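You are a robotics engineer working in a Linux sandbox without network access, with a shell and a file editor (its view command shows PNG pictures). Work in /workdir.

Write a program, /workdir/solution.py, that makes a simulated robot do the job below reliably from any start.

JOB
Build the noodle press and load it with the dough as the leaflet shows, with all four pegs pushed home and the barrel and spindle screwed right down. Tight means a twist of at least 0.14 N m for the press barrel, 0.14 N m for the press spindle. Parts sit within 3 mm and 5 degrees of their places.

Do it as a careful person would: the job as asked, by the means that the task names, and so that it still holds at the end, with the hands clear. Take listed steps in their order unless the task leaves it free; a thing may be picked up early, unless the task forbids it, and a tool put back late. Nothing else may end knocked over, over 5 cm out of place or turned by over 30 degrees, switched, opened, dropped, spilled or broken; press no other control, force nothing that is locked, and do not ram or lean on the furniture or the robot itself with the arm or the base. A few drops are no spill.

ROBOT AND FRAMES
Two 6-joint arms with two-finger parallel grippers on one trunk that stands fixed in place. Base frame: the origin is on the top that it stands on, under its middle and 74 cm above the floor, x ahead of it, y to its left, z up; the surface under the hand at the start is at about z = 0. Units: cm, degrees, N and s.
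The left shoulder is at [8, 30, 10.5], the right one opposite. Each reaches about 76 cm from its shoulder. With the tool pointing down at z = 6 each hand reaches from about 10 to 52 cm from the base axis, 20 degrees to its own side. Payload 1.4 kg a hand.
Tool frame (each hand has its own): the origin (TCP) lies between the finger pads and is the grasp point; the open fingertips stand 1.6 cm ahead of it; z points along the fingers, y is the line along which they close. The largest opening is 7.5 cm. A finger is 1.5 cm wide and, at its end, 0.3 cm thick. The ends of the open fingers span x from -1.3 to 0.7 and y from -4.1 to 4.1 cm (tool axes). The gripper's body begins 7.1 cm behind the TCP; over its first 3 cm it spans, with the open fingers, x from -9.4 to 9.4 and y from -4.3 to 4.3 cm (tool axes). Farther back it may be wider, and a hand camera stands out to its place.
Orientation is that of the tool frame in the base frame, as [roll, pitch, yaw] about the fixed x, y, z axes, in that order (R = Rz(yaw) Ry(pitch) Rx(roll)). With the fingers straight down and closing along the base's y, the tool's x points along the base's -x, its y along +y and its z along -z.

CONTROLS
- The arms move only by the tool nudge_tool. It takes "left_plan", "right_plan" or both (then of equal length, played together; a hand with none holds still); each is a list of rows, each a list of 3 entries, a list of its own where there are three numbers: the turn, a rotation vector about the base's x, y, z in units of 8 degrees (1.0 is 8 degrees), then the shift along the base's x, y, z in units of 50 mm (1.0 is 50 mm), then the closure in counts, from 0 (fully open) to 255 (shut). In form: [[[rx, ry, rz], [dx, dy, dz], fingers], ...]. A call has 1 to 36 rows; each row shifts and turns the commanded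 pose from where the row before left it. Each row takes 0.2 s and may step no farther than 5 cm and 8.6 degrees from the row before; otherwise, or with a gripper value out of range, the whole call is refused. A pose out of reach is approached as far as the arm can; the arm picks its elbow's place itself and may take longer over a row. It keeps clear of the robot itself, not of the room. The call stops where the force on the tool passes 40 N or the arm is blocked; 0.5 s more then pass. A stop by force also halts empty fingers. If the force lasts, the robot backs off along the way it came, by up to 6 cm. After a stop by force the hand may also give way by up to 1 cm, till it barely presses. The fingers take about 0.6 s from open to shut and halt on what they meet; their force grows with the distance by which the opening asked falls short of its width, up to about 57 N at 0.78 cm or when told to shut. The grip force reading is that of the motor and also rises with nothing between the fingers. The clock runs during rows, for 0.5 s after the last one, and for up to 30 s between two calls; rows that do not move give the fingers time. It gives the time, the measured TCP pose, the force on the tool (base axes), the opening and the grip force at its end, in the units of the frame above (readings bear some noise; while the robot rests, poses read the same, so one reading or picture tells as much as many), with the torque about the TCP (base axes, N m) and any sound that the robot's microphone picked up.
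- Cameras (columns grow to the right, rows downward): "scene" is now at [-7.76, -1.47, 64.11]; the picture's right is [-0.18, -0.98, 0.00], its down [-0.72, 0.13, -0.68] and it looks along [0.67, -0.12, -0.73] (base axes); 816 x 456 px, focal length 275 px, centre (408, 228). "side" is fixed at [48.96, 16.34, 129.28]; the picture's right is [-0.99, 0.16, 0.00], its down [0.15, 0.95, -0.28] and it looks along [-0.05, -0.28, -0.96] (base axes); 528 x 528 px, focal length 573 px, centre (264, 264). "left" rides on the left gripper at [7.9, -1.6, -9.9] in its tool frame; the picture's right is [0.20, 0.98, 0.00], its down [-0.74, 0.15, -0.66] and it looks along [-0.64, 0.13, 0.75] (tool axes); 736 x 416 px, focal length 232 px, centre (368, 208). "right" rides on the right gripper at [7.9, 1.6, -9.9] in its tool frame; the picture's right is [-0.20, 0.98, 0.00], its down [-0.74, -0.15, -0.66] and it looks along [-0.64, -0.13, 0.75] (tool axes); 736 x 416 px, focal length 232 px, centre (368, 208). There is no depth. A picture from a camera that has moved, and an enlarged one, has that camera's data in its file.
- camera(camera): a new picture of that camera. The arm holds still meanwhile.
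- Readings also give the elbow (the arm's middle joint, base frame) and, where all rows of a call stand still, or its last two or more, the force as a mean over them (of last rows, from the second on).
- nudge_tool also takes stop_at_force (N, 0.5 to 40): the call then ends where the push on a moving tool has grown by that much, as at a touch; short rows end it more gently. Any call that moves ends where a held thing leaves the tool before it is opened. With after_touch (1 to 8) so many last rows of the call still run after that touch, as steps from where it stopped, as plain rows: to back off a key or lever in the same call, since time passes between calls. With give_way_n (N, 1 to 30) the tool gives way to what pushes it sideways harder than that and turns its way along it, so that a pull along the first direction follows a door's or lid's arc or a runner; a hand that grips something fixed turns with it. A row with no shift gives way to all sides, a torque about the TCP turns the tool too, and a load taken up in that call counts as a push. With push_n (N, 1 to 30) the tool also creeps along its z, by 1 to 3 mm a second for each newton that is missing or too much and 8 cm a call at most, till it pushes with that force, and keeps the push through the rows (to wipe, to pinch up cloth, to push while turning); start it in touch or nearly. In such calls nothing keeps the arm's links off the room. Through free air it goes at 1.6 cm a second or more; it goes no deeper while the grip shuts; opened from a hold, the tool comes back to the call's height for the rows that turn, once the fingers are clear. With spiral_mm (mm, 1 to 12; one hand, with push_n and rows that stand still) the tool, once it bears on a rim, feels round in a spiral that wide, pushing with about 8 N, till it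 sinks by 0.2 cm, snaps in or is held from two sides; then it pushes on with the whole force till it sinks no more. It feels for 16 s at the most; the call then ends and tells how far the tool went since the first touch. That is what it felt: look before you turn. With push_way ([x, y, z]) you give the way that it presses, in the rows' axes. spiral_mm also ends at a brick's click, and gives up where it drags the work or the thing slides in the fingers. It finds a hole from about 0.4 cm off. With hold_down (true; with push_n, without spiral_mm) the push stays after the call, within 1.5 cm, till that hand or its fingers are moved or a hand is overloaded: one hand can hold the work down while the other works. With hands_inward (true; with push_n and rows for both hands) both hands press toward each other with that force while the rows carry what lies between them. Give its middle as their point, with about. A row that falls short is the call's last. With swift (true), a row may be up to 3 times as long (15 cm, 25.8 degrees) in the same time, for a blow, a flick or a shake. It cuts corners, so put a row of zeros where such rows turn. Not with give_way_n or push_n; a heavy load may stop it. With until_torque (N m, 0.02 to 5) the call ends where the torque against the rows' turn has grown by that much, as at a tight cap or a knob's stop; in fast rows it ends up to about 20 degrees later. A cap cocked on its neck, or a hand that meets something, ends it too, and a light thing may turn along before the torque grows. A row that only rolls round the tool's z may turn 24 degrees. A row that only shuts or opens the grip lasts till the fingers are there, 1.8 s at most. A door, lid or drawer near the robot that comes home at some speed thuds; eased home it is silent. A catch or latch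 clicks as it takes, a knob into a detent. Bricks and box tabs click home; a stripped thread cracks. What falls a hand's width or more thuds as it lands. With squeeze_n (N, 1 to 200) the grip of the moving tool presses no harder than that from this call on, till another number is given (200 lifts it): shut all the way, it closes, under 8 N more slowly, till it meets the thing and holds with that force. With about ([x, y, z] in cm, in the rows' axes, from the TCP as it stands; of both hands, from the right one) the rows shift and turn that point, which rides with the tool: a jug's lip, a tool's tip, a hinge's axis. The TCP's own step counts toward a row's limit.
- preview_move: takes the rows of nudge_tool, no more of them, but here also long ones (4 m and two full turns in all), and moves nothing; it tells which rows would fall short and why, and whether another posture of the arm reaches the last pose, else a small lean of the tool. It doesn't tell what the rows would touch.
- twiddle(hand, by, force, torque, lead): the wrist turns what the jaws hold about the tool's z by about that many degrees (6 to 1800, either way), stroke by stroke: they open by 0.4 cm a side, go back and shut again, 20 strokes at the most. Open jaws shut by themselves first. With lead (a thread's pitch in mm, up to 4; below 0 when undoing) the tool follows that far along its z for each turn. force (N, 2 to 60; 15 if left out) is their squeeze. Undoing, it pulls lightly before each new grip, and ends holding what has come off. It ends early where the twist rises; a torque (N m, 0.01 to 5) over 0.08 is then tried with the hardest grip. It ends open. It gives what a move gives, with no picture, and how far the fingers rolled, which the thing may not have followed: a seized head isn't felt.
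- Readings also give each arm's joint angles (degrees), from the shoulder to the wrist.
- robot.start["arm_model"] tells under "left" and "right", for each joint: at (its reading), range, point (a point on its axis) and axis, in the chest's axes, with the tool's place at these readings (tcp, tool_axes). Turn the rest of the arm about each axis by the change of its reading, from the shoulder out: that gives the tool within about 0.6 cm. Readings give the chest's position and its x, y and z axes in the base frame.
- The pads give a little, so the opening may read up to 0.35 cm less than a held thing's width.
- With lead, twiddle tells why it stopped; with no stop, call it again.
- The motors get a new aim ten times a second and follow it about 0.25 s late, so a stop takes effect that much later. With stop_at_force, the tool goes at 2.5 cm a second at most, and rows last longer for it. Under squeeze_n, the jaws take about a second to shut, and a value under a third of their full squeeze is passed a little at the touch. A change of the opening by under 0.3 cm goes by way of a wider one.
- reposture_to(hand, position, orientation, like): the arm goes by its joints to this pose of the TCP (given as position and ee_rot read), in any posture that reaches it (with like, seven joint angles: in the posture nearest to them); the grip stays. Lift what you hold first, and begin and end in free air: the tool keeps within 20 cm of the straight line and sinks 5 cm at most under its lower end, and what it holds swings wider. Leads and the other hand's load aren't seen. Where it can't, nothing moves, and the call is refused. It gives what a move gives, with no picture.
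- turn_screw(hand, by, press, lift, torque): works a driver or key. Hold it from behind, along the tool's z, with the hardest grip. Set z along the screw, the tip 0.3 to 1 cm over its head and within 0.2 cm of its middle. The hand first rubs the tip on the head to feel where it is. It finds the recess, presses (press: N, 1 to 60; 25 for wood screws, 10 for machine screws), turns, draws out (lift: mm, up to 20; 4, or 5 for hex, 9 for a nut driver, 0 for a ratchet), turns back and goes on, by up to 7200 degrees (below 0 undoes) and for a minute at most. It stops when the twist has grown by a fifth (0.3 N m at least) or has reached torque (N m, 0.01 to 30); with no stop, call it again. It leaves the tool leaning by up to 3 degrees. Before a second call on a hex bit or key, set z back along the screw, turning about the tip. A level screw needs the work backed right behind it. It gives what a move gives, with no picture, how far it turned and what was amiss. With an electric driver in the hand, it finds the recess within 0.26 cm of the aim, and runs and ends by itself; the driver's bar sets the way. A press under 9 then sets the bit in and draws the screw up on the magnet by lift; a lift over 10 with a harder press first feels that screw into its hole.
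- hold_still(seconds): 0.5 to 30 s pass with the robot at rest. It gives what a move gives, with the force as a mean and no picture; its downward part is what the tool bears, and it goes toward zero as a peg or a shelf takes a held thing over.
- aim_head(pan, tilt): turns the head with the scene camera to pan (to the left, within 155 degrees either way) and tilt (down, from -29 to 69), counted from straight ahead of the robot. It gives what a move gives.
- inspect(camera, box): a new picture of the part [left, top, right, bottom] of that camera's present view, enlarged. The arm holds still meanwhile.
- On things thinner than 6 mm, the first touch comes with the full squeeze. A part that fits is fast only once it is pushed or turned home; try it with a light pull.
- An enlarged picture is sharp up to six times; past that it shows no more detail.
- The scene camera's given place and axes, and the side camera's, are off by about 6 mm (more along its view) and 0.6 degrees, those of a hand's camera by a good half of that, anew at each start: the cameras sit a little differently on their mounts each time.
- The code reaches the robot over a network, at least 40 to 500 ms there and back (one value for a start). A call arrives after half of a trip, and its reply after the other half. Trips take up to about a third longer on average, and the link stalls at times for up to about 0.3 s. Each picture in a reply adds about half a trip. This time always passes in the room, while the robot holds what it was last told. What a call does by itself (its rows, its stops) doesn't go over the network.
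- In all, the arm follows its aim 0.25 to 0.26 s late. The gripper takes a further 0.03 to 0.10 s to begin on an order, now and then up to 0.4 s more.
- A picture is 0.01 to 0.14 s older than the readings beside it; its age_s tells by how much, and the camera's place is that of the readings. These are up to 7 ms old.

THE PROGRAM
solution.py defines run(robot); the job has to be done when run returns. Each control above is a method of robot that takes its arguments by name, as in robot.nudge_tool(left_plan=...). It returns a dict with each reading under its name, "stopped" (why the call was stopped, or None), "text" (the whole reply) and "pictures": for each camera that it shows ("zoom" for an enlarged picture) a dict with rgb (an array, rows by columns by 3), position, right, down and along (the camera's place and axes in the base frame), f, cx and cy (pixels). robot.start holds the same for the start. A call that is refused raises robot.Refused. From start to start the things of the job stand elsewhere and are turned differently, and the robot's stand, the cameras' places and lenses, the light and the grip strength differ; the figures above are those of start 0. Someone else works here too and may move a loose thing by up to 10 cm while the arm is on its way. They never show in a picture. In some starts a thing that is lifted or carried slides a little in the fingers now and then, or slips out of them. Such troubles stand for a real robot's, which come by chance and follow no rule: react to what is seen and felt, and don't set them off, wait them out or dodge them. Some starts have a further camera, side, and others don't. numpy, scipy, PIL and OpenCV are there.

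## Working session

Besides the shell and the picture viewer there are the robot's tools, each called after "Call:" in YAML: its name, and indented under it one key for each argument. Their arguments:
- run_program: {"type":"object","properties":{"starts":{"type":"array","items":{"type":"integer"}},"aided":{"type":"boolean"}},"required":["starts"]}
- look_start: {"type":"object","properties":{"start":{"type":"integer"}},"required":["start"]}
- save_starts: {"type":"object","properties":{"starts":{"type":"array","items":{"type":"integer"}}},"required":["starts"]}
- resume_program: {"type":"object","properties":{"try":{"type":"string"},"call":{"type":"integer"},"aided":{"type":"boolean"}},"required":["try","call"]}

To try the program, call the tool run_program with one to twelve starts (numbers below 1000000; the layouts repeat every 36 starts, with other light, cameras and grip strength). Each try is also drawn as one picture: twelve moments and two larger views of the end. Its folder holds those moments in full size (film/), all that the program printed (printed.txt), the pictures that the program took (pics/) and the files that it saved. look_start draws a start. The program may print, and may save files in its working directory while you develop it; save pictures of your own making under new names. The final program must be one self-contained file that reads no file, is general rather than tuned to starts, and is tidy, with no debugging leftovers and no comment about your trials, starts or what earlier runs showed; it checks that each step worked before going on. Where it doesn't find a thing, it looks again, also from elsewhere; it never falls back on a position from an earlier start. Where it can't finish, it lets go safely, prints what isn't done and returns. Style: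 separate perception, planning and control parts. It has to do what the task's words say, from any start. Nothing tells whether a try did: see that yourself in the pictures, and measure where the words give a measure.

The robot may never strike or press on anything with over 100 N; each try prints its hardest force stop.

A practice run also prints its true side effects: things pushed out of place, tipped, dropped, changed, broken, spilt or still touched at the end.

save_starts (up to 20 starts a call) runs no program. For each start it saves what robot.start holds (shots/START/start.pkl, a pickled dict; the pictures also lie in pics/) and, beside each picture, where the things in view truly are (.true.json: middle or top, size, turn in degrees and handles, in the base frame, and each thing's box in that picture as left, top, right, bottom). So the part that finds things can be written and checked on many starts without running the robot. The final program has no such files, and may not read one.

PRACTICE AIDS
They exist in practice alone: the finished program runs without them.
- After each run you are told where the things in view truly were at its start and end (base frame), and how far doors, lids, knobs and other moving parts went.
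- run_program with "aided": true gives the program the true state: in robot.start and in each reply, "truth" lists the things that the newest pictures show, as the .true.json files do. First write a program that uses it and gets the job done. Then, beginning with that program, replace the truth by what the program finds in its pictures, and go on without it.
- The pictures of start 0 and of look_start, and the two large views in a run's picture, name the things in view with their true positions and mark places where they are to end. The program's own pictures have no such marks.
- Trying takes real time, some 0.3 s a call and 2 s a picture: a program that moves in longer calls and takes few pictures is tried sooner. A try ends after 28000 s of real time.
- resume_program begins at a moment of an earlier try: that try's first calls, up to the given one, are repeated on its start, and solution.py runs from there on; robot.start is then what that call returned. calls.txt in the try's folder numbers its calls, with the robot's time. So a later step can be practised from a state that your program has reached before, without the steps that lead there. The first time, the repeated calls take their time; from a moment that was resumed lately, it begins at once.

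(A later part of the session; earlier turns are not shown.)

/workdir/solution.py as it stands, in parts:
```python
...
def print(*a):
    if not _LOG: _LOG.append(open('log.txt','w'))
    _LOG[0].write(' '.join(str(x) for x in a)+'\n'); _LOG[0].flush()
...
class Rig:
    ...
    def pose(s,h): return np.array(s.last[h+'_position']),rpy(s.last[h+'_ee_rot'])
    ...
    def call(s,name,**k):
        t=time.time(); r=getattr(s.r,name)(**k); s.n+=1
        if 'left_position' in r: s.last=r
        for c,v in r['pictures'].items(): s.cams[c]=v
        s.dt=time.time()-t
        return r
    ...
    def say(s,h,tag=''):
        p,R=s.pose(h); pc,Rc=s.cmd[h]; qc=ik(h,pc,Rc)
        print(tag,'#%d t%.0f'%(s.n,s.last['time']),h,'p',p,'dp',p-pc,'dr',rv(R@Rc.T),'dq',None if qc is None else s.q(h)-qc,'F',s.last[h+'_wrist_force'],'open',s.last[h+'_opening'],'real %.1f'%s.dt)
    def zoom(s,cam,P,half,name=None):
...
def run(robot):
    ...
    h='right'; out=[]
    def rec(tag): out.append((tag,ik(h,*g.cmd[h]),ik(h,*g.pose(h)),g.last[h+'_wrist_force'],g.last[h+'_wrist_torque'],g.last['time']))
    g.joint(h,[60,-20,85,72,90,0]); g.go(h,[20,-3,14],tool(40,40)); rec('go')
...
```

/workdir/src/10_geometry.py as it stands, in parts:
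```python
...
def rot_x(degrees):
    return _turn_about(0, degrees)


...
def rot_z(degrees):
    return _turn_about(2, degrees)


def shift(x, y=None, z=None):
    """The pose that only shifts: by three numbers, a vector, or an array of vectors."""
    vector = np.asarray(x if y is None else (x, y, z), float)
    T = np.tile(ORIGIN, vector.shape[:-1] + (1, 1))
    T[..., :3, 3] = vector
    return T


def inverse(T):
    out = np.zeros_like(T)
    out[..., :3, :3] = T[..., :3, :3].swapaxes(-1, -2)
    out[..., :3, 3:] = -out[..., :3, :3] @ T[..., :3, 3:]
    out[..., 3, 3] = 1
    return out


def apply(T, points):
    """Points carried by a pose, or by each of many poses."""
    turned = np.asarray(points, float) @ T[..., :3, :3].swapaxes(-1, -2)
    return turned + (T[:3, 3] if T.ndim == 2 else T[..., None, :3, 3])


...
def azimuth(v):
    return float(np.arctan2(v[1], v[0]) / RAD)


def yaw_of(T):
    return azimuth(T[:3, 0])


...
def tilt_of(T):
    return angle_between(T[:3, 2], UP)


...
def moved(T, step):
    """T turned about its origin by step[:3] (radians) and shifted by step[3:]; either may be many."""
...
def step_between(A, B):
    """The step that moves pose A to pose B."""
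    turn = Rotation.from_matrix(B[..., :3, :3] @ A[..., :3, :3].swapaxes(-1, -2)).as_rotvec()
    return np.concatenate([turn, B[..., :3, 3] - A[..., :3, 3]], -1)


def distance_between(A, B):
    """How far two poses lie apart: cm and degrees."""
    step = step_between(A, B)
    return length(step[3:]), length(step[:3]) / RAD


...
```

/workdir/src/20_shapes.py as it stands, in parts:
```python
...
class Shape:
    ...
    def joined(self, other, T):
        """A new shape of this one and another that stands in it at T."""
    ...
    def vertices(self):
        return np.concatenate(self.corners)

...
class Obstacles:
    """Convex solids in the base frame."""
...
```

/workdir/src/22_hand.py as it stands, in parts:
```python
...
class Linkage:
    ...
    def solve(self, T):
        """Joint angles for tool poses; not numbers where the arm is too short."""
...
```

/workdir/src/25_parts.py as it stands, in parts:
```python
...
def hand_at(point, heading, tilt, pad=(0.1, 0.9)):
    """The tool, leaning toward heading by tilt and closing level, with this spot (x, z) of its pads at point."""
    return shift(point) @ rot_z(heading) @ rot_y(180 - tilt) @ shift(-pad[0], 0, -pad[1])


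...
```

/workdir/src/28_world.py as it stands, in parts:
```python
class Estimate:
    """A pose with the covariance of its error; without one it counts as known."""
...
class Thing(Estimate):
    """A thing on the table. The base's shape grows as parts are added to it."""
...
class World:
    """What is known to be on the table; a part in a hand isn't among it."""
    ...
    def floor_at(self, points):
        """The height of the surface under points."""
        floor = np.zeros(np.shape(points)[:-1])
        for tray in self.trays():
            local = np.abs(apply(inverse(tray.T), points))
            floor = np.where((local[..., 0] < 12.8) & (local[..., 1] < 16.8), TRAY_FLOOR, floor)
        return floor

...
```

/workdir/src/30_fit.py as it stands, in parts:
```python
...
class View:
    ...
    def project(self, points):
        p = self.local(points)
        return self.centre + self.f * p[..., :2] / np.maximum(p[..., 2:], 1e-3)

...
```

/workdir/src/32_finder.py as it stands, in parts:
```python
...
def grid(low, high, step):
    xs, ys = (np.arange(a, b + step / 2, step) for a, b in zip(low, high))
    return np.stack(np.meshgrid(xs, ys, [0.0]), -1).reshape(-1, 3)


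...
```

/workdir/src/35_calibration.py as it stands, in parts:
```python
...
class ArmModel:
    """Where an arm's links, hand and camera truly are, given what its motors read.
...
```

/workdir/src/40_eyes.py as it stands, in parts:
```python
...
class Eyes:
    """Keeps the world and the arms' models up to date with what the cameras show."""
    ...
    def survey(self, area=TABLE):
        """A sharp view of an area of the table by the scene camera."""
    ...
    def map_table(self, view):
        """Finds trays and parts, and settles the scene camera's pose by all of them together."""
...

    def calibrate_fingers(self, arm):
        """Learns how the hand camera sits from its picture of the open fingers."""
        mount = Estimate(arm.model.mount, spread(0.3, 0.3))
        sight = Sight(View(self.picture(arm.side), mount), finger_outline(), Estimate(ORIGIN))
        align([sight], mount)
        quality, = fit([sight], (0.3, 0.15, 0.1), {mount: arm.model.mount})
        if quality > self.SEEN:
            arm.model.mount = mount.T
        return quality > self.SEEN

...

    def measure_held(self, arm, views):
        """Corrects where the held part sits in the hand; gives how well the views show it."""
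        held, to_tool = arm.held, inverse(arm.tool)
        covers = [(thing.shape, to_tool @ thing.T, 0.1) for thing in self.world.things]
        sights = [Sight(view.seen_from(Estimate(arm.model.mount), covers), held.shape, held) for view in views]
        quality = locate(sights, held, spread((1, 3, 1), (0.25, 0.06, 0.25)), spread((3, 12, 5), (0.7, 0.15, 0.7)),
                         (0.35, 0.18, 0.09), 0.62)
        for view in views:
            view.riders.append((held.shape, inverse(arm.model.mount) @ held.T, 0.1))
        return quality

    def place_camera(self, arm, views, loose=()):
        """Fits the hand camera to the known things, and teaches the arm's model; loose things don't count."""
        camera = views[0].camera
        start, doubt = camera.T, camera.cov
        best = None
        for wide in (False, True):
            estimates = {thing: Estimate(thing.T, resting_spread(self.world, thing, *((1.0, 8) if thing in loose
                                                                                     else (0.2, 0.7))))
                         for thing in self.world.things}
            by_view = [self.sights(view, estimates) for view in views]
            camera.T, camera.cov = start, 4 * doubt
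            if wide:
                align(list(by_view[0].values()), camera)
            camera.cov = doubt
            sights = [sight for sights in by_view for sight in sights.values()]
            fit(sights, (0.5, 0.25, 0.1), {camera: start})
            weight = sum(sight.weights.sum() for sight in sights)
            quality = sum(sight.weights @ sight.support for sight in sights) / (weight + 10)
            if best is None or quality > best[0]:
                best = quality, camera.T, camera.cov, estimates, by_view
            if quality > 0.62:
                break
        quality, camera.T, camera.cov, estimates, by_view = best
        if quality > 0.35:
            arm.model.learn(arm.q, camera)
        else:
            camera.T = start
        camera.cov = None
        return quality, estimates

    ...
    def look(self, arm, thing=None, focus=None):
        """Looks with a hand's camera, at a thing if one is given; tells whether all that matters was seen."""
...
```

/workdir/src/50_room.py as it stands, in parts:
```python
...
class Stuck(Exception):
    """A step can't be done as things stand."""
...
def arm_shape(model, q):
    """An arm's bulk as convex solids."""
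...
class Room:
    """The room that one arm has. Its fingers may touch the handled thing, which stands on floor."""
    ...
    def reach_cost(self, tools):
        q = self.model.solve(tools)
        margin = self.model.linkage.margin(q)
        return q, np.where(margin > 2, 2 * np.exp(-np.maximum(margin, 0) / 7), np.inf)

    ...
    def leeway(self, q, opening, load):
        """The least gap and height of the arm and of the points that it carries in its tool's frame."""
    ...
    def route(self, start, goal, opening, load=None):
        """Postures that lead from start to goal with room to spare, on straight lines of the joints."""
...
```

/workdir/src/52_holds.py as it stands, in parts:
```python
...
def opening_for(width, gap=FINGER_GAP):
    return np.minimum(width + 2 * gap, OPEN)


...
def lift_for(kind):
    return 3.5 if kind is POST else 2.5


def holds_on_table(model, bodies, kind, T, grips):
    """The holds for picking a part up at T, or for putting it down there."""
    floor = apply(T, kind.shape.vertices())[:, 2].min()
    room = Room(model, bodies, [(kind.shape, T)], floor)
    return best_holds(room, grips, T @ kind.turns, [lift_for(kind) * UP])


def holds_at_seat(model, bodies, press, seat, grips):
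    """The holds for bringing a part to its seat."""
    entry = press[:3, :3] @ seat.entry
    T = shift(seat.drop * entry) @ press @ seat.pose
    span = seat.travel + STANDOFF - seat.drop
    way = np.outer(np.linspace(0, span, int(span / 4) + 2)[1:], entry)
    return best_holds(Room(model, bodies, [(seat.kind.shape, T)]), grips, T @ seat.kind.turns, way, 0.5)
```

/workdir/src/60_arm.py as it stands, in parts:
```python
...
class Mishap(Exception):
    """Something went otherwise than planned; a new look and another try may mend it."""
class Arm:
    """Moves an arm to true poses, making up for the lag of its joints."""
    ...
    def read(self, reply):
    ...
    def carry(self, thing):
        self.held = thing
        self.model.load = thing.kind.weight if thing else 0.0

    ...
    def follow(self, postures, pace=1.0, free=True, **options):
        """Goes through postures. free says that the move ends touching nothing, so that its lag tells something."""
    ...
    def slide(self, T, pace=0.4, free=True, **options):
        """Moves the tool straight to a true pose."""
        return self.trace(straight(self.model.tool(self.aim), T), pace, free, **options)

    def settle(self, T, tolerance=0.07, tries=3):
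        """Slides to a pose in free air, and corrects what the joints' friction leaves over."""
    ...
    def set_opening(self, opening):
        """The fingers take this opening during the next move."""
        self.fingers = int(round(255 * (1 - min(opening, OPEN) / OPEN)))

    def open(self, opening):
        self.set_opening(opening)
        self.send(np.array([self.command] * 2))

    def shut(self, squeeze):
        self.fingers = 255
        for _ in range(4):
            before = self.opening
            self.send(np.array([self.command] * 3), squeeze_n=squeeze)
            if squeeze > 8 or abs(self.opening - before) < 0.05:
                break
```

```bash
cd /workdir && cat > src/54_planner.py <<'E'


# A move: an arm takes a part by a hold; put is where it sets it down for a new grip, if it has to.
Move = namedtuple('Move', 'cost arm part take put')


def total(hold):
    return hold.cost + hold.grip.cost


def feasible(holds, count):
    return sorted((hold for hold in holds if np.isfinite(hold.cost)), key=total)[:count]


class Planner:
    """Chooses the press's site, and the arm and the grip for each part."""
    PARK = np.array([-30.0, -20, 78, 72, 90, 0])
    REGRIP = 3.5      # what it costs to put a part down and take it anew

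    def __init__(self, world, arms):
        self.world, self.arms = world, arms
        self.site = None

    def bodies(self, arm, without=()):
        """What is in an arm's way while the other one is parked."""
        other, = (one for one in self.arms if one is not arm)
        return self.world.bodies(without) + [(arm_shape(other.model, self.PARK), ORIGIN)]

    def on_table(self, arm, part, T, grips):
        return holds_on_table(arm.model, self.bodies(arm, [part]), part.kind, T, grips)

    def at_seat(self, arm, seat, grips, without=()):
        return holds_at_seat(arm.model, self.bodies(arm, without), self.world.one(BASE).T, seat, grips)

    def choose_site(self):
        """A place for the base between the trays, at which the arms can do every step."""
        base, trays = self.world.one(BASE), self.world.trays()
        sites = np.array([shift(x, y, 0) @ rot_z(90 + 0.7 * azimuth((x - 6, y)) + turn)
                          for x in np.arange(29, 42, 1.5) for y in np.arange(-16, 24, 1.0)
                          for turn in (-30, -20, -10, 0, 10, 20, 30)])
        skins = apply(sites, BASE.skin)
        x, y = sites[:, 0, 3], sites[:, 1, 3]
        turn = np.arctan2(sites[:, 1, 0], sites[:, 0, 0]) / RAD - 90 - 0.7 * np.arctan2(y, x - 6) / RAD
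        gap = Obstacles([(tray.shape, tray.T) for tray in trays]).gap(skins)
        cost = ((x - 34) / 3.5) ** 2 + (y / 9) ** 2 + (turn / 12) ** 2 + 0.5 * (3 - gap) ** 2
        cost[(gap < 0.8) | (self.world.floor_at(skins).max(1) > 0)] = np.inf
        for part in self.world.things:
            if part.kind in KIT and part is not base:
                cost += 1.5 * self.crowds(sites, part)
        best = np.inf, None
        for _ in range(14):
            k = cost.argmin()
            if np.isinf(cost[k]) or cost[k] > best[0] - 6:
                break
            work = self.work_at(sites[k])
            best = min(best, (0.5 * cost[k] + work, sites[k]), key=lambda pair: pair[0])
            cost[(np.hypot(x - x[k], y - y[k]) < 2.5) & (abs(turn - turn[k]) < 5)] = np.inf
        if best[1] is None:
            raise Stuck('there is no place on the table at which the arms can build the press')
        self.site = best[1]

    @staticmethod
    def crowds(sites, part):
        """Whether a part is in the way of a base at each of these sites."""
        local = np.abs(apply(inverse(sites) @ part.T, part.kind.skin))
        gap = np.maximum(local[..., 0] - 11.5, local[..., 1] - 5.5).min(-1)
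        return gap < (1.5 if part.kind is POST else 3.0)

    def work_at(self, site):
        """How awkward all steps together are with the base at a site."""
        shape, work = BASE.shape, 0.0
        fixed = self.world.bodies([thing for thing in self.world.things if thing.kind in KIT])
        for seat in LEAFLET_ORDER:
            work += min(total(hold) for arm in self.arms
                        for hold in holds_at_seat(arm.model, fixed + [(shape, site)], site, seat, seat.kind.grips))
            shape = shape.joined(seat.kind.shape, seat.pose)
            if np.isinf(work):
                break
        return work

    def spots(self, part, away_from_site=1.5):
        """Poses at which a part could stand free, and how tight it is there."""
        kind = part.kind
        places = grid((6, -56), (62, 56), 3.5)
        yaws = np.arange(0, kind.period or 1, 20)
        poses = (shift(places)[:, None] @ rot_z(yaws)).reshape(-1, 4, 4)
        floors = self.world.floor_at(apply(poses, kind.skin))
        poses[:, 2, 3] = floors.max(1)
        skins = apply(poses, kind.skin)
        gap = Obstacles(self.world.bodies([part])).gap(skins)
        local = np.abs(apply(inverse(self.site), skins.reshape(-1, 3))).reshape(skins.shape)
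        from_site = np.maximum(local[..., 0] - 11.5, local[..., 1] - 5.5).min(1)
        free = (np.ptp(floors, axis=1) == 0) & (gap > 1.0) & (from_site > away_from_site)
        return poses[free], (0.4 * (3 - gap) + 2 * np.exp(-from_site / 6))[free]

    def reach_costs(self, arm, kind, poses, holds):
        """For each hold's grip and each pose, a first guess at the cost from the arm's reach alone."""
        turns = kind.turns[::2] if len(kind.turns) > 2 else kind.turns
        room = Room(arm.model, [])
        return np.array([total(hold) + room.reach_cost(poses[:, None] @ turns @ hold.grip.pose)[1].min(1)
                         for hold in holds]).reshape(len(holds), len(poses))

    def regrip(self, part, takes, gives, away_from_site=1.5):
        """The best move that takes a part by one of takes, and sets it down for one of gives."""
        poses, cost = self.spots(part, away_from_site)
        cost = cost + 0.01 * np.linalg.norm(poses[:, :3, 3] - part.T[:3, 3], axis=1)
        guess = cost.copy()
        for holds in (takes, gives):
            guess += np.concatenate([self.reach_costs(arm, part.kind, poses, holds[arm]) for arm in holds]
                                    + [np.full((1, len(poses)), np.inf)]).min(0)
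        best = Move(np.inf, None, part, None, None)
        for tried in range(70):
            k = guess.argmin()
            if np.isinf(guess[k]) or (tried > 12 and guess[k] > best.cost - 1.0):
                break
            guess += 0.25 * (np.linalg.norm(poses[:, :3, 3] - poses[k, :3, 3], axis=1) < 6)
            guess[k] = np.inf
            put, again = (min(((total(a) + b.cost, arm, a, b) for arm in holds if holds[arm] for a, b in
                               zip(holds[arm], self.on_table(arm, part, poses[k], [h.grip for h in holds[arm]]))),
                              key=lambda option: option[0]) for holds in (takes, gives))
            if put[0] + again[0] + cost[k] < best.cost:
                best = Move(put[0] + again[0] + cost[k], put[1], part, put[2], poses[k])
        return best

    def next_move(self, parts, gives):
        """The first move toward having one of parts in a hand by one of the grips of gives."""
        options, takes = [], {}
        for part in parts:
            holds = {arm: self.on_table(arm, part, part.T, part.kind.grips) for arm in self.arms}
            takes[part] = {arm: feasible(holds[arm], 6) for arm in self.arms}
            options += [Move(total(take) + give.cost, arm, part, take, None)
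                        for arm in gives for take, give in zip(holds[arm], gives[arm])]
        best = min(options, key=lambda move: move.cost)
        ends = {arm: feasible(gives[arm], 4) for arm in gives}
        if any(ends.values()) and best.cost > min(total(hold) for holds in ends.values() for hold in holds) + self.REGRIP:
            handy = sorted((part for part in parts if any(takes[part].values())),
                           key=lambda part: min(total(hold) for holds in takes[part].values() for hold in holds))
            for part in handy[:2]:
                move = self.regrip(part, takes[part], ends)
                best = min(best, move._replace(cost=move.cost + self.REGRIP - 1.5), key=lambda move: move.cost)
        if np.isinf(best.cost):
            raise Stuck('no arm can take the %s and bring it to its place' % parts[0].kind.name)
        return best

    def move_to_seat(self, seat):
        parts = self.world.all(seat.kind)
        return self.next_move(parts, {arm: self.at_seat(arm, seat, seat.kind.grips) for arm in self.arms})

    def move_to_site(self):
        base = self.world.one(BASE)
        return self.next_move([base], {arm: self.on_table(arm, base, self.site, BASE.grips) for arm in self.arms})

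    def move_off_site(self, part):
        """A move that sets a part down away from the site, handy for its own step."""
        seat = next(seat for seat in LEAFLET_ORDER if seat.kind is part.kind)
        takes = {arm: feasible(self.on_table(arm, part, part.T, part.kind.grips), 6) for arm in self.arms}
        gives = {arm: feasible(holds_at_seat(arm.model, [], self.site, seat, part.kind.grips), 6) for arm in self.arms}
        move = self.regrip(part, takes, gives, 4.5) if any(takes.values()) else None
        if move is None or np.isinf(move.cost):
            raise Stuck('the %s cannot be moved out of the way' % part.kind.name)
        return move

    def viewpoints(self, arm, target, variant):
        """Postures high over the table from which the hand camera sees a point, the roomiest first."""
        foot = arm.linkage.foot
        tilt, swing, roll, aside = ((8, 0, 0, 0), (22, 14, 30, 25), (15, -14, -30, -25), (30, 0, 0, 40))[variant]
        tools = []
        for radius, extra in itertools.product((22, 27, 33), (0, -12, 12, -30, 30)):
            place = foot + radius * rot_z(azimuth(target - foot) + aside + extra)[:3, 0]
            place[2] = 14 + tilt / 5
            tools.append(hand_at(place, azimuth(target - place), tilt) @ rot_x(swing) @ rot_z(roll))
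        room = Room(arm.model, self.bodies(arm))
        q, cost = room.reach_cost(np.array(tools))
        q, cost = q[np.isfinite(cost)], cost[np.isfinite(cost)] + 0.03 * np.flatnonzero(np.isfinite(cost))
        if not len(q):
            return q
        roomy = np.all(room.leeway(q, OPEN, None) > [2.9, 8], 1)
        return q[roomy][np.argsort(cost[roomy])]
E
cat > src/70_skills.py <<'E'


# ======================================================================
# Control: taking, carrying and setting down
# ======================================================================

class Hands:
    """The skills that move parts about the table."""

    def __init__(self, robot):
        self.robot, self.world = robot, World()
        self.arms = [Arm(robot, 'left'), Arm(robot, 'right')]
        self.eyes = Eyes(robot, self.world, self.arms)
        self.planner = Planner(self.world, self.arms)

    def fold_arms(self):
        """Draws both arms in and up, out of the scene camera's way, before anything is known of the table."""
        for arm in self.arms:
            heading = arm.q[0]
            arm.set_opening(OPEN)
            for posture in ([heading, -18, 85, 80, 90, 0], np.r_[heading, Planner.PARK[1:]], Planner.PARK):
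                arm.follow(np.array([posture]))

    def travel(self, arm, goal, opening=None):
        """Goes to a posture by a free way; the other arm makes room first."""
        for other in self.arms:
            if other is not arm:
                self.park(other)
        self.go(arm, goal, opening)

    def go(self, arm, goal, opening=None):
        load = apply(arm.held.T, arm.held.kind.skin) if arm.held else None
        room = Room(arm.model, self.planner.bodies(arm) if self.is_parked(self.other(arm)) else
                    self.world.bodies() + [(arm_shape(self.other(arm).model, self.other(arm).q), ORIGIN)])
        way = room.route(arm.aim, goal, max(arm.opening, opening or 0), load)
        if opening:
            arm.set_opening(opening)
        stopped = arm.follow(way[1:], 0.7 if arm.held else 1.0)
        if stopped:
            raise Mishap(stopped)

    def other(self, arm):
        return self.arms[1 - self.arms.index(arm)]

    @staticmethod
    def is_parked(arm):
        return np.abs(arm.aim - Planner.PARK).max() < 2

    def park(self, arm):
        if not self.is_parked(arm):
            self.go(arm, Planner.PARK)

    def calibrate(self, arm):
        """Lets the hand camera see the table from several postures, to learn the arm's errors."""
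        tray = self.world.one(FRAME_TRAY if arm.side == 'left' else FITTINGS_TRAY)
        base = self.world.one(BASE) or tray
        good = 0
        for target, variant in ((tray, 0), (tray, 1), (base, 2), (base, 1), (tray, 2), (base, 0), (tray, 3)):
            for posture in self.planner.viewpoints(arm, target.centre, variant)[:1]:
                self.travel(arm, posture, OPEN)
                if not arm.fingers_seen:
                    arm.fingers_seen = self.eyes.calibrate_fingers(arm)
                good += self.eyes.look(arm)
            if good == 4:
                return
        if good < 2:
            raise Stuck('the %s hand camera does not show the things on the table' % arm.side)

    def approach(self, arm, part, hold):
        """Brings the open hand before a part and looks at it; gives the hold as it is now."""
        opening = opening_for(hold.grip.width)
        self.travel(arm, arm.model.solve(hold.back), opening)
        for _ in range(3):
            before = part.T
            if not self.eyes.look(arm, part, apply(part.T, part.shape.vertices()) if part.kind.bulk < 12 else None):
                raise Mishap('the %s is not where it was' % part.kind.name)
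            motion = part.T @ inverse(before)
            hold = hold._replace(tool=motion @ hold.tool, back=motion @ hold.back, part=motion @ hold.part)
            move, turn = distance_between(arm.tool, hold.back)
            if move > 1.5 or turn > 12:
                raise Mishap('the %s is not as it was' % part.kind.name)
            if move < 0.6 and turn < 4:
                break
            arm.settle(hold.back, 0.3)
        return hold

    def pick(self, arm, part, hold):
        kind, hold = part.kind, self.approach(arm, part, hold)
        way_in = step_between(hold.tool, hold.back)
        arm.settle(moved(hold.tool, way_in * 0.5), 0.1)
        arm.settle(moved(hold.tool, way_in * 0.04), 0.12, 2)
        arm.shut(kind.squeeze)
        if not -0.55 < arm.opening - hold.grip.width < 0.35:
            gripped = arm.opening
            arm.open(opening_for(max(gripped, hold.grip.width)))
            arm.slide(hold.back)
            raise Mishap('the fingers shut to %.1f cm on the %s' % (gripped, kind.name))
        planned = inverse(hold.grip.pose)
        off = step_between(planned, inverse(arm.tool) @ hold.part) * [0, 1, 0, 1, 0, 1]
        self.world.things.remove(part)
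        part.T, arm.grip = moved(planned, off), hold.grip
        arm.carry(part)
        stopped = arm.slide(shift(lift_for(kind) * UP) @ arm.model.tool(arm.aim), 0.3)
        if stopped:
            raise Mishap(stopped)

    def present_grip(self, arm):
        return [arm.grip._replace(pose=inverse(arm.held.T))]

    def put_down(self, arm, T):
        """Sets the held part on the table at T."""
        part = arm.held
        hold, = self.planner.on_table(arm, part, T, [arm.grip])
        if np.isinf(hold.cost):
            raise Mishap('the %s cannot be set down there' % part.kind.name)
        above = shift(lift_for(part.kind) * UP) @ hold.part
        self.travel(arm, arm.model.solve(above @ inverse(part.T)))
        if not self.eyes.look(arm):
            raise Mishap('the %s is not seen in the hand' % part.kind.name)
        tool = hold.part @ inverse(part.T)
        arm.settle(shift(0.8 * UP) @ tool, 0.15, 2)
        arm.slide(shift(-0.12 * UP) @ tool, 0.15, False)
        self.release(arm, tool @ inverse(hold.tool) @ hold.back, FINGER_GAP)
        part.T = hold.part
        self.world.things.append(part)

    def release(self, arm, back, gap):
        """Lets the surface take the held part's weight, opens, and backs off."""
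        arm.carry(None)
        arm.follow(arm.aim[None], 0.2, False)
        arm.open(opening_for(arm.grip.width, gap))
        arm.slide(back)

    def make(self, move):
        self.pick(move.arm, move.part, move.take)
        if move.put is not None:
            self.put_down(move.arm, move.put)
E
cat > src/80_job.py <<'E'


class Job(Hands):
    def get_ready(self):
        self.fold_arms()
        self.robot.aim_head(pan=0, tilt=55)
        self.eyes.map_table(self.eyes.survey())
        for arm in self.arms:
            self.calibrate(arm)
        self.planner.choose_site()

    def place_base(self):
        base = self.world.one(BASE)
        for part in list(self.world.things):
            if part.kind in KIT and part is not base and self.planner.crowds(self.planner.site, part):
                self.make(self.planner.move_off_site(part))
        move = self.planner.move_to_site()
        self.make(move)
        self.put_down(move.arm, self.planner.site)
        self.eyes.look(move.arm, base)
E
sed -i 's/        self.held = None                    # a thing whose pose is given in the tool.s frame/&\n        self.grip = None\n        self.fingers_seen = False/' src/60_arm.py
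cat > dev/harness.py <<'E'


# ---- dev harness ----
import pickle as _pk, time as _tm, os as _os, traceback as _tb, builtins as _bi
np.set_printoptions(precision=2,suppress=True,linewidth=220)
cv2.setNumThreads(1)
_LOG=open('log.txt','w'); _T0=_tm.time(); _ST=dict(calls=0,time=0,last=None,pic=0)
def log(*a): _LOG.write('#%d t%.0f '%(_ST['calls'],_ST['time'])+' '.join(('%.2f'%x if isinstance(x,(float,np.floating)) else str(x)) for x in a)+'\n'); _LOG.flush()
def ps(T): return '(%.2f %.2f %.2f y%.1f t%.1f)'%(*T[:3,3],yaw_of(T),tilt_of(T))
def dv(A,B): s=step_between(A,B); return '[%.2f %.2f %.2f | %.1f %.1f %.1f]'%(*s[3:],*(s[:3]/RAD))
class Rob:
    def __init__(s,r): s.r=r; s.start=r.start; s.Refused=r.Refused; _ST['last']=r.start; _ST['time']=r.start['time']
    def __getattr__(s,n):
        def f(**k):
            out=getattr(s.r,n)(**k); _ST['calls']+=1
            if 'time' in out: _ST['time']=out['time']
            if 'left_position' in out: _ST['last']=out
            if out.get('truth'): _ST['truth']=out['truth']
            if out.get('stopped'): log('STOPPED',out['stopped'])
            snd=[l for l in out.get('text','').split('\n') if 'sound' in l.lower() or 'hear' in l.lower()]
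            if snd: log('SOUND',snd)
            return out
        return f
def wrapm(cls,name,after=None,before=None):
    f=getattr(cls,name)
    def g(self,*a,**k):
        if before: before(self,*a,**k)
        t=_tm.process_time(); r=f(self,*a,**k)
        if after: after(self,r,_tm.process_time()-t,*a,**k)
        return r
    setattr(cls,name,g)
def _fl(self,r,dt,postures,pace=1.0,free=True,**k):
    L=_ST['last']; log('   mv',self.side[0],'free' if free else 'CONT',ps(self.tool),'miss',dv(self.model.tool(self.aim),self.tool),'F',L[self.side+'_wrist_force'],'M',L[self.side+'_wrist_torque'],'op %.2f'%self.opening,k or '')
wrapm(Arm,'follow',_fl)
wrapm(Arm,'shut',lambda s,r,dt,*a: log('   shut',s.side,a,s.opening,_ST['last'][s.side+'_finger_force']))
_FITS=[]; _fit0=fit
def fit(sights,*a,**k):
    r=_fit0(sights,*a,**k); _FITS.extend(sights); del _FITS[:-300]; return r
def overlay(name,views):
    ims=[]
    for v in views:
        im=v.rgb.copy(); last={}
        for s in _FITS:
            if s.view.rgb is v.rgb and hasattr(s,'points'): last[(id(s.shape),)+tuple(np.round(s.pose.T[:2,3]/3))]=s
        for s in last.values():
            if len(s.points):
                for p,w in zip(s.view.project(apply(s.pose.T,s.points)),s.support): cv2.circle(im,(int(p[0]*16),int(p[1]*16)),8,(0,255,0) if w>.5 else (255,0,255),-1,cv2.LINE_AA,4)
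        ims.append(im)
    cv2.imwrite(name+'.jpg',np.concatenate(ims,1)[...,::-1],[cv2.IMWRITE_JPEG_QUALITY,92])
def _lb(self,arm,thing=None,*a,**k): _ST['b']=(arm.tool,thing.T if thing else None,arm.held.T if arm.held else None); _ST['q']=[]
def _la(self,r,dt,arm,thing=None,*a,**k):
    b=_ST['b']; n='k%04d'%_ST['calls']
    log('  LOOK',n,arm.side,r,'q',' '.join(_ST['q']),'tool',dv(b[0],arm.tool),(thing.kind.name+dv(b[1],thing.T)) if thing else '',('held '+dv(b[2],arm.held.T)) if arm.held and b[2] is not None else '','cpu %.1f'%dt)
    overlay(n,self.views)
wrapm(Eyes,'look',_la,_lb)
for _n in ('measure_held','place_camera','measure'):
    wrapm(Eyes,_n,(lambda n: lambda s,r,dt,*a,**k: _ST.setdefault('q',[]).append('%s=%.2f'%(n[-4:],r[0] if isinstance(r,tuple) else r)))(_n))
wrapm(Eyes,'calibrate_fingers',lambda s,r,dt,arm: log('  fingers',arm.side,r,dv(ArmModel(arm.side).mount,arm.model.mount)))
wrapm(Finder,'find',lambda s,r,dt,*a,**k: log('  FOUND',[(t.kind.name,ps(t.T)) for t in r] if len(r)<6 else len(r),'cpu %.1f'%dt))
def _mv(s,m,dt,*a): log(' PLAN',m.arm.side,m.part.kind.name,ps(m.part.T),'cost %.1f'%m.cost,'grip',[g is m.take.grip for g in m.part.kind.grips].index(True),'tool tilt %.0f head %.0f'%(180-tilt_of(m.take.tool),azimuth(-m.take.tool[:3,0]+m.take.tool[:3,2])),'put',ps(m.put) if m.put is not None else None,'cpu %.1f'%dt)
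wrapm(Planner,'next_move',_mv); wrapm(Planner,'move_off_site',_mv)
wrapm(Planner,'choose_site',lambda s,r,dt: log(' SITE',ps(s.site),'cpu %.1f'%dt))
wrapm(Room,'route',lambda s,r,dt,*a,**k: log('   route',len(r),'cpu %.1f'%dt) if len(r)>2 else None)
_KINDS={k.name:k for k in list(KIT)+[FRAME_TRAY,FITTINGS_TRAY]}
def dump(job,name):
    th=lambda t:(t.kind.name,t.T)
    d=dict(things=[th(t) for t in job.world.things],site=job.planner.site,scene=job.eyes.scene.T if job.eyes.scene else None,calls=_ST['calls'],seated=[(s.name,T) for s,T in getattr(job.world,'seated',[])],
      arms=[dict({k:v for k,v in vars(a).items() if isinstance(v,(np.ndarray,int,float,bool))},model={k:v for k,v in vars(a.model).items() if k!='linkage'},held=th(a.held) if a.held else None,grip=tuple(a.grip) if a.grip else None) for a in job.arms])
    _pk.dump(d,open('st_%s.pkl'%name,'wb')); log('STATE',name,'real %.0f'%(_tm.time()-_T0))
def load(job,path):
    d=_pk.load(open(path,'rb')); mk=lambda t:Thing(_KINDS[t[0]],t[1])
    job.world.things[:]=[mk(t) for t in d['things']]; job.planner.site=d['site']; job.eyes.scene=Estimate(d['scene']); _ST['calls']=d['calls']
    for n,T in d['seated']: job.world.add_to_press([s for s in LEAFLET_ORDER if s.name==n][0],T)
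    for a,x in zip(job.arms,d['arms']):
        vars(a.model).update(x.pop('model')); h=x.pop('held'); g=x.pop('grip'); vars(a).update(x); a.held=mk(h) if h else None; a.grip=Grip(*g) if g else None
def resume(job):
    "finds the saved state whose arm postures are those of robot.start"
    import glob
    if job.robot.start['time']<1: return None
    start=_os.getcwd().split('_start')[-1].split('_')[0]; best=[]
    for f in glob.glob('/workdir/runs/*_start%s*/st_*.pkl'%start):
        d=_pk.load(open(f,'rb')); best.append((round(sum(np.abs(a.q-x['q']).max() for a,x in zip(job.arms,d['arms'])),1),f))
    e,f=min(best); load(job,f); log('RESUMED',f,e); return f.split('st_')[-1][:-4]
E
cat > dev/b.sh <<'E'
#!/bin/sh
# builds solution.py from src, the harness and a dev script
cd /workdir; cat src/*.py dev/harness.py "$@" > solution.py; python -c "import ast;ast.parse(open('/workdir/solution.py').read())"
E
chmod +x dev/b.sh; cat > dev/r1.py <<'E'
def run(robot):
    job=Job(Rob(robot))
    try:
        if not resume(job):
            job.get_ready()
            for a in job.arms: log(a.side,a.model.state[:18]/np.r_[[1]*12,[RAD]*3,1,1,1],'friction',a.friction)
            dump(job,'ready')
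        job.place_base(); dump(job,'base')
    except Exception: log(_tb.format_exc()); print(_tb.format_exc()[-600:])
E
dev/b.sh dev/r1.py
```

```text
(no output)
```

Call:
run_program:
  starts: [3,4]

```text
start 3: the program ran to its end; ended at 120 s after 58 calls; force stops 0; side effects: none; picture: runs/010_start3/film.png
truly, at the start (base frame, cm): press base middle [41.2, 19.3, 1.6], turned -141.0 degrees; press post middle [46.7, 54.5, 13.3], turned -88.0 degrees; press post middle [47.1, 45.6, 13.3], turned -88.0 degrees; steel bowl middle [46.7, -12.0, 2.7], turned -90.0 degrees; press bed middle [31.7, 47.5, 1.8], turned 150.0 degrees; noodle die middle [48.4, -0.9, 0.8], turned -37.0 degrees; rice dough middle [32.8, -37.4, 1.4], turned -135.0 degrees; press plunger middle [28.7, -1.4, 2.4], turned 99.0 degrees; press beam middle [22.5, 15.4, 1.0], turned -90.0 degrees; press peg middle [28.7, -17.8, 1.4], turned -90.0 degrees; press peg middle [31.2, -26.9, 1.4], turned 146.0 degrees; press peg middle [12.6, -12.9, 0.9], turned 81.0 degrees; press peg middle [22.7, -35.1, 0.9], turned 39.0 degrees; press barrel middle [35.1, -15.3, 3.6], turned 37.0 degrees; press spindle middle [44.9, -26.7, 4.4], turned -26.0 degrees; fittings tray middle [37.2, -17.5, 1.6], turned -90.0 degrees
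truly, at the end (base frame, cm): press base middle [41.2, 19.4, 1.6], turned -141.0 degrees; press post middle [46.7, 54.5, 13.3], turned -88.0 degrees; press post middle [47.1, 45.6, 13.3], turned -88.0 degrees; steel bowl middle [46.7, -12.0, 2.7], turned -90.0 degrees; press bed middle [31.7, 47.5, 1.8], turned 150.0 degrees; noodle die middle [9.1, -5.8, 0.8], turned -80.0 degrees; rice dough middle [32.8, -37.4, 1.4], turned -135.0 degrees; press plunger middle [28.7, -1.4, 2.4], turned 99.0 degrees; press beam middle [22.5, 15.4, 1.0], turned -90.0 degrees; press peg middle [28.7, -17.8, 1.4], turned -90.0 degrees; press peg middle [31.2, -26.9, 1.4], turned 146.0 degrees; press peg middle [12.6, -12.9, 0.9], turned 81.0 degrees; press peg middle [22.7, -35.1, 0.9], turned 39.0 degrees; press barrel middle [35.1, -15.3, 3.6], turned 37.0 degrees; press spindle middle [44.9, -26.7, 4.4], turned -26.0 degrees; frame tray middle [35.9, 49.6, 1.4], turned -88.0 degrees
Traceback (most recent call last):
  File "solution.py", line 2205, in run
    job.place_base(); dump(job,'base')
    ~~~~~~~~~~~~~~^^
  File "solution.py", line 2112, in place_base
    self.make(move)
    ~~~~~~~~~^^^^^^
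  File "solution.py", line 2092, in make
    self.pick(move.arm, move.part, move.take)
    ~~~~~~~~~^^^^^^^^^^^^^^^^^^^^^^^^^^^^^^^^
  File "solution.py", line 2062, in pick
    raise Mishap(stopped)
<run_path>.Mishap: stopped in row 4 (left hand): the held thing left the tool; the commanded pose is now the measured one

start 4: the program ran to its end; ended at 88 s after 42 calls; force stops 0; side effects: none; picture: runs/010_start4/film.png
truly, at the start (base frame, cm): press base middle [53.3, 17.3, 1.6], turned -162.0 degrees; press post middle [48.8, 48.6, 13.3], turned -92.0 degrees; press post middle [48.6, 39.6, 13.3], turned -92.0 degrees; steel bowl middle [24.0, 1.1, 2.2], turned -81.0 degrees; press bed middle [26.7, 20.9, 1.3], turned 180.0 degrees; noodle die middle [8.6, -7.6, 0.8], turned 124.0 degrees; rice dough middle [29.4, -43.2, 1.4], turned -40.0 degrees; press plunger middle [41.4, -40.4, 2.4], turned -23.0 degrees; press beam middle [25.3, 45.3, 1.5], turned 81.0 degrees; press peg middle [25.6, -22.6, 1.4], turned 88.0 degrees; press peg middle [25.1, -29.7, 1.4], turned -65.0 degrees; press peg middle [23.7, -16.9, 1.4], turned 31.0 degrees; press peg middle [5.2, -16.1, 0.9], turned -92.0 degrees; press barrel middle [30.7, -22.5, 3.6], turned -90.0 degrees; press spindle middle [41.7, -27.1, 4.4], turned -136.0 degrees; fittings tray middle [32.2, -22.5, 1.6], turned -90.0 degrees
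truly, at the end (base frame, cm): press base middle [53.3, 17.8, 1.6], turned -163.0 degrees; press post middle [48.8, 48.6, 13.3], turned -92.0 degrees; press post middle [48.6, 39.6, 13.3], turned -92.0 degrees; steel bowl middle [24.0, 1.1, 2.2], turned -81.0 degrees; press bed middle [26.7, 20.9, 1.3], turned 180.0 degrees; noodle die middle [8.6, -7.6, 0.8], turned 124.0 degrees; rice dough middle [29.4, -43.2, 1.4], turned -40.0 degrees; press plunger middle [41.4, -40.4, 2.4], turned -23.0 degrees; press beam middle [25.3, 45.3, 1.5], turned 81.0 degrees; press peg middle [25.6, -22.6, 1.4], turned 88.0 degrees; press peg middle [25.1, -29.7, 1.4], turned -65.0 degrees; press peg middle [23.7, -16.9, 1.4], turned 31.0 degrees; press peg middle [5.2, -16.1, 0.9], turned -92.0 degrees; press barrel middle [30.7, -22.5, 3.6], turned -90.0 degrees; press spindle middle [41.7, -27.1, 4.4], turned -136.0 degrees; frame tray middle [37.7, 44.4, 1.4], turned -92.0 degrees
Traceback (most recent call last):
  File "solution.py", line 2205, in run
    job.place_base(); dump(job,'base')
    ~~~~~~~~~~~~~~^^
  File "solution.py", line 2112, in place_base
    self.make(move)
    ~~~~~~~~~^^^^^^
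  File "solution.py", line 2092, in make
    self.pick(move.arm, move.part, move.take)
    ~~~~~~~~~^^^^^^^^^^^^^^^^^^^^^^^^^^^^^^^^
  File "solution.py", line 2062, in pick
    raise Mishap(stopped)
<run_path>.Mishap: stopped in row 5 (left hand): the held thing left the tool; the commanded pose is now the measured one
```

```bash
cd /workdir; ls; wc -l src/*.py dev/*.py; ls runs | tail -20
```

```text
dev
old
pics
runs
shots
solution.py
src
start0
   148 src/10_geometry.py
   205 src/20_shapes.py
   132 src/22_hand.py
   207 src/25_parts.py
    70 src/28_world.py
   265 src/30_fit.py
   162 src/32_finder.py
    74 src/35_calibration.py
   167 src/40_eyes.py
   137 src/50_room.py
    67 src/52_holds.py
   178 src/54_planner.py
   145 src/60_arm.py
   137 src/70_skills.py
    20 src/80_job.py
    24 dev/det.py
    14 dev/det2.py
    20 dev/e1.py
    31 dev/e2.py
    48 dev/e3.py
    26 dev/e4.py
    22 dev/f1.py
    43 dev/f2.py
    41 dev/f3.py
    33 dev/f4.py
    26 dev/f5.py
    37 dev/f6.py
    54 dev/f7.py
    28 dev/f8.py
    38 dev/f9.py
    83 dev/harness.py
    47 dev/kin.py
    91 dev/lib.py
    22 dev/m1.py
    19 dev/m2.py
    19 dev/m3.py
    22 dev/maps.py
    15 dev/pano.py
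    31 dev/pfit.py
    21 dev/pv.py
     9 dev/r1.py
     9 dev/sheet.py
    15 dev/site.py
    13 dev/t1.py
     7 dev/t2.py
    26 dev/t3.py
    34 dev/t4.py
  3082 total
004_start0
007_start12
007_start14
007_start18
007_start5
008_start14
009_start0
009_start1
009_start11
009_start13
009_start17
009_start19
009_start2
009_start21
009_start3
009_start4
009_start7
009_start9
010_start3
010_start4
```

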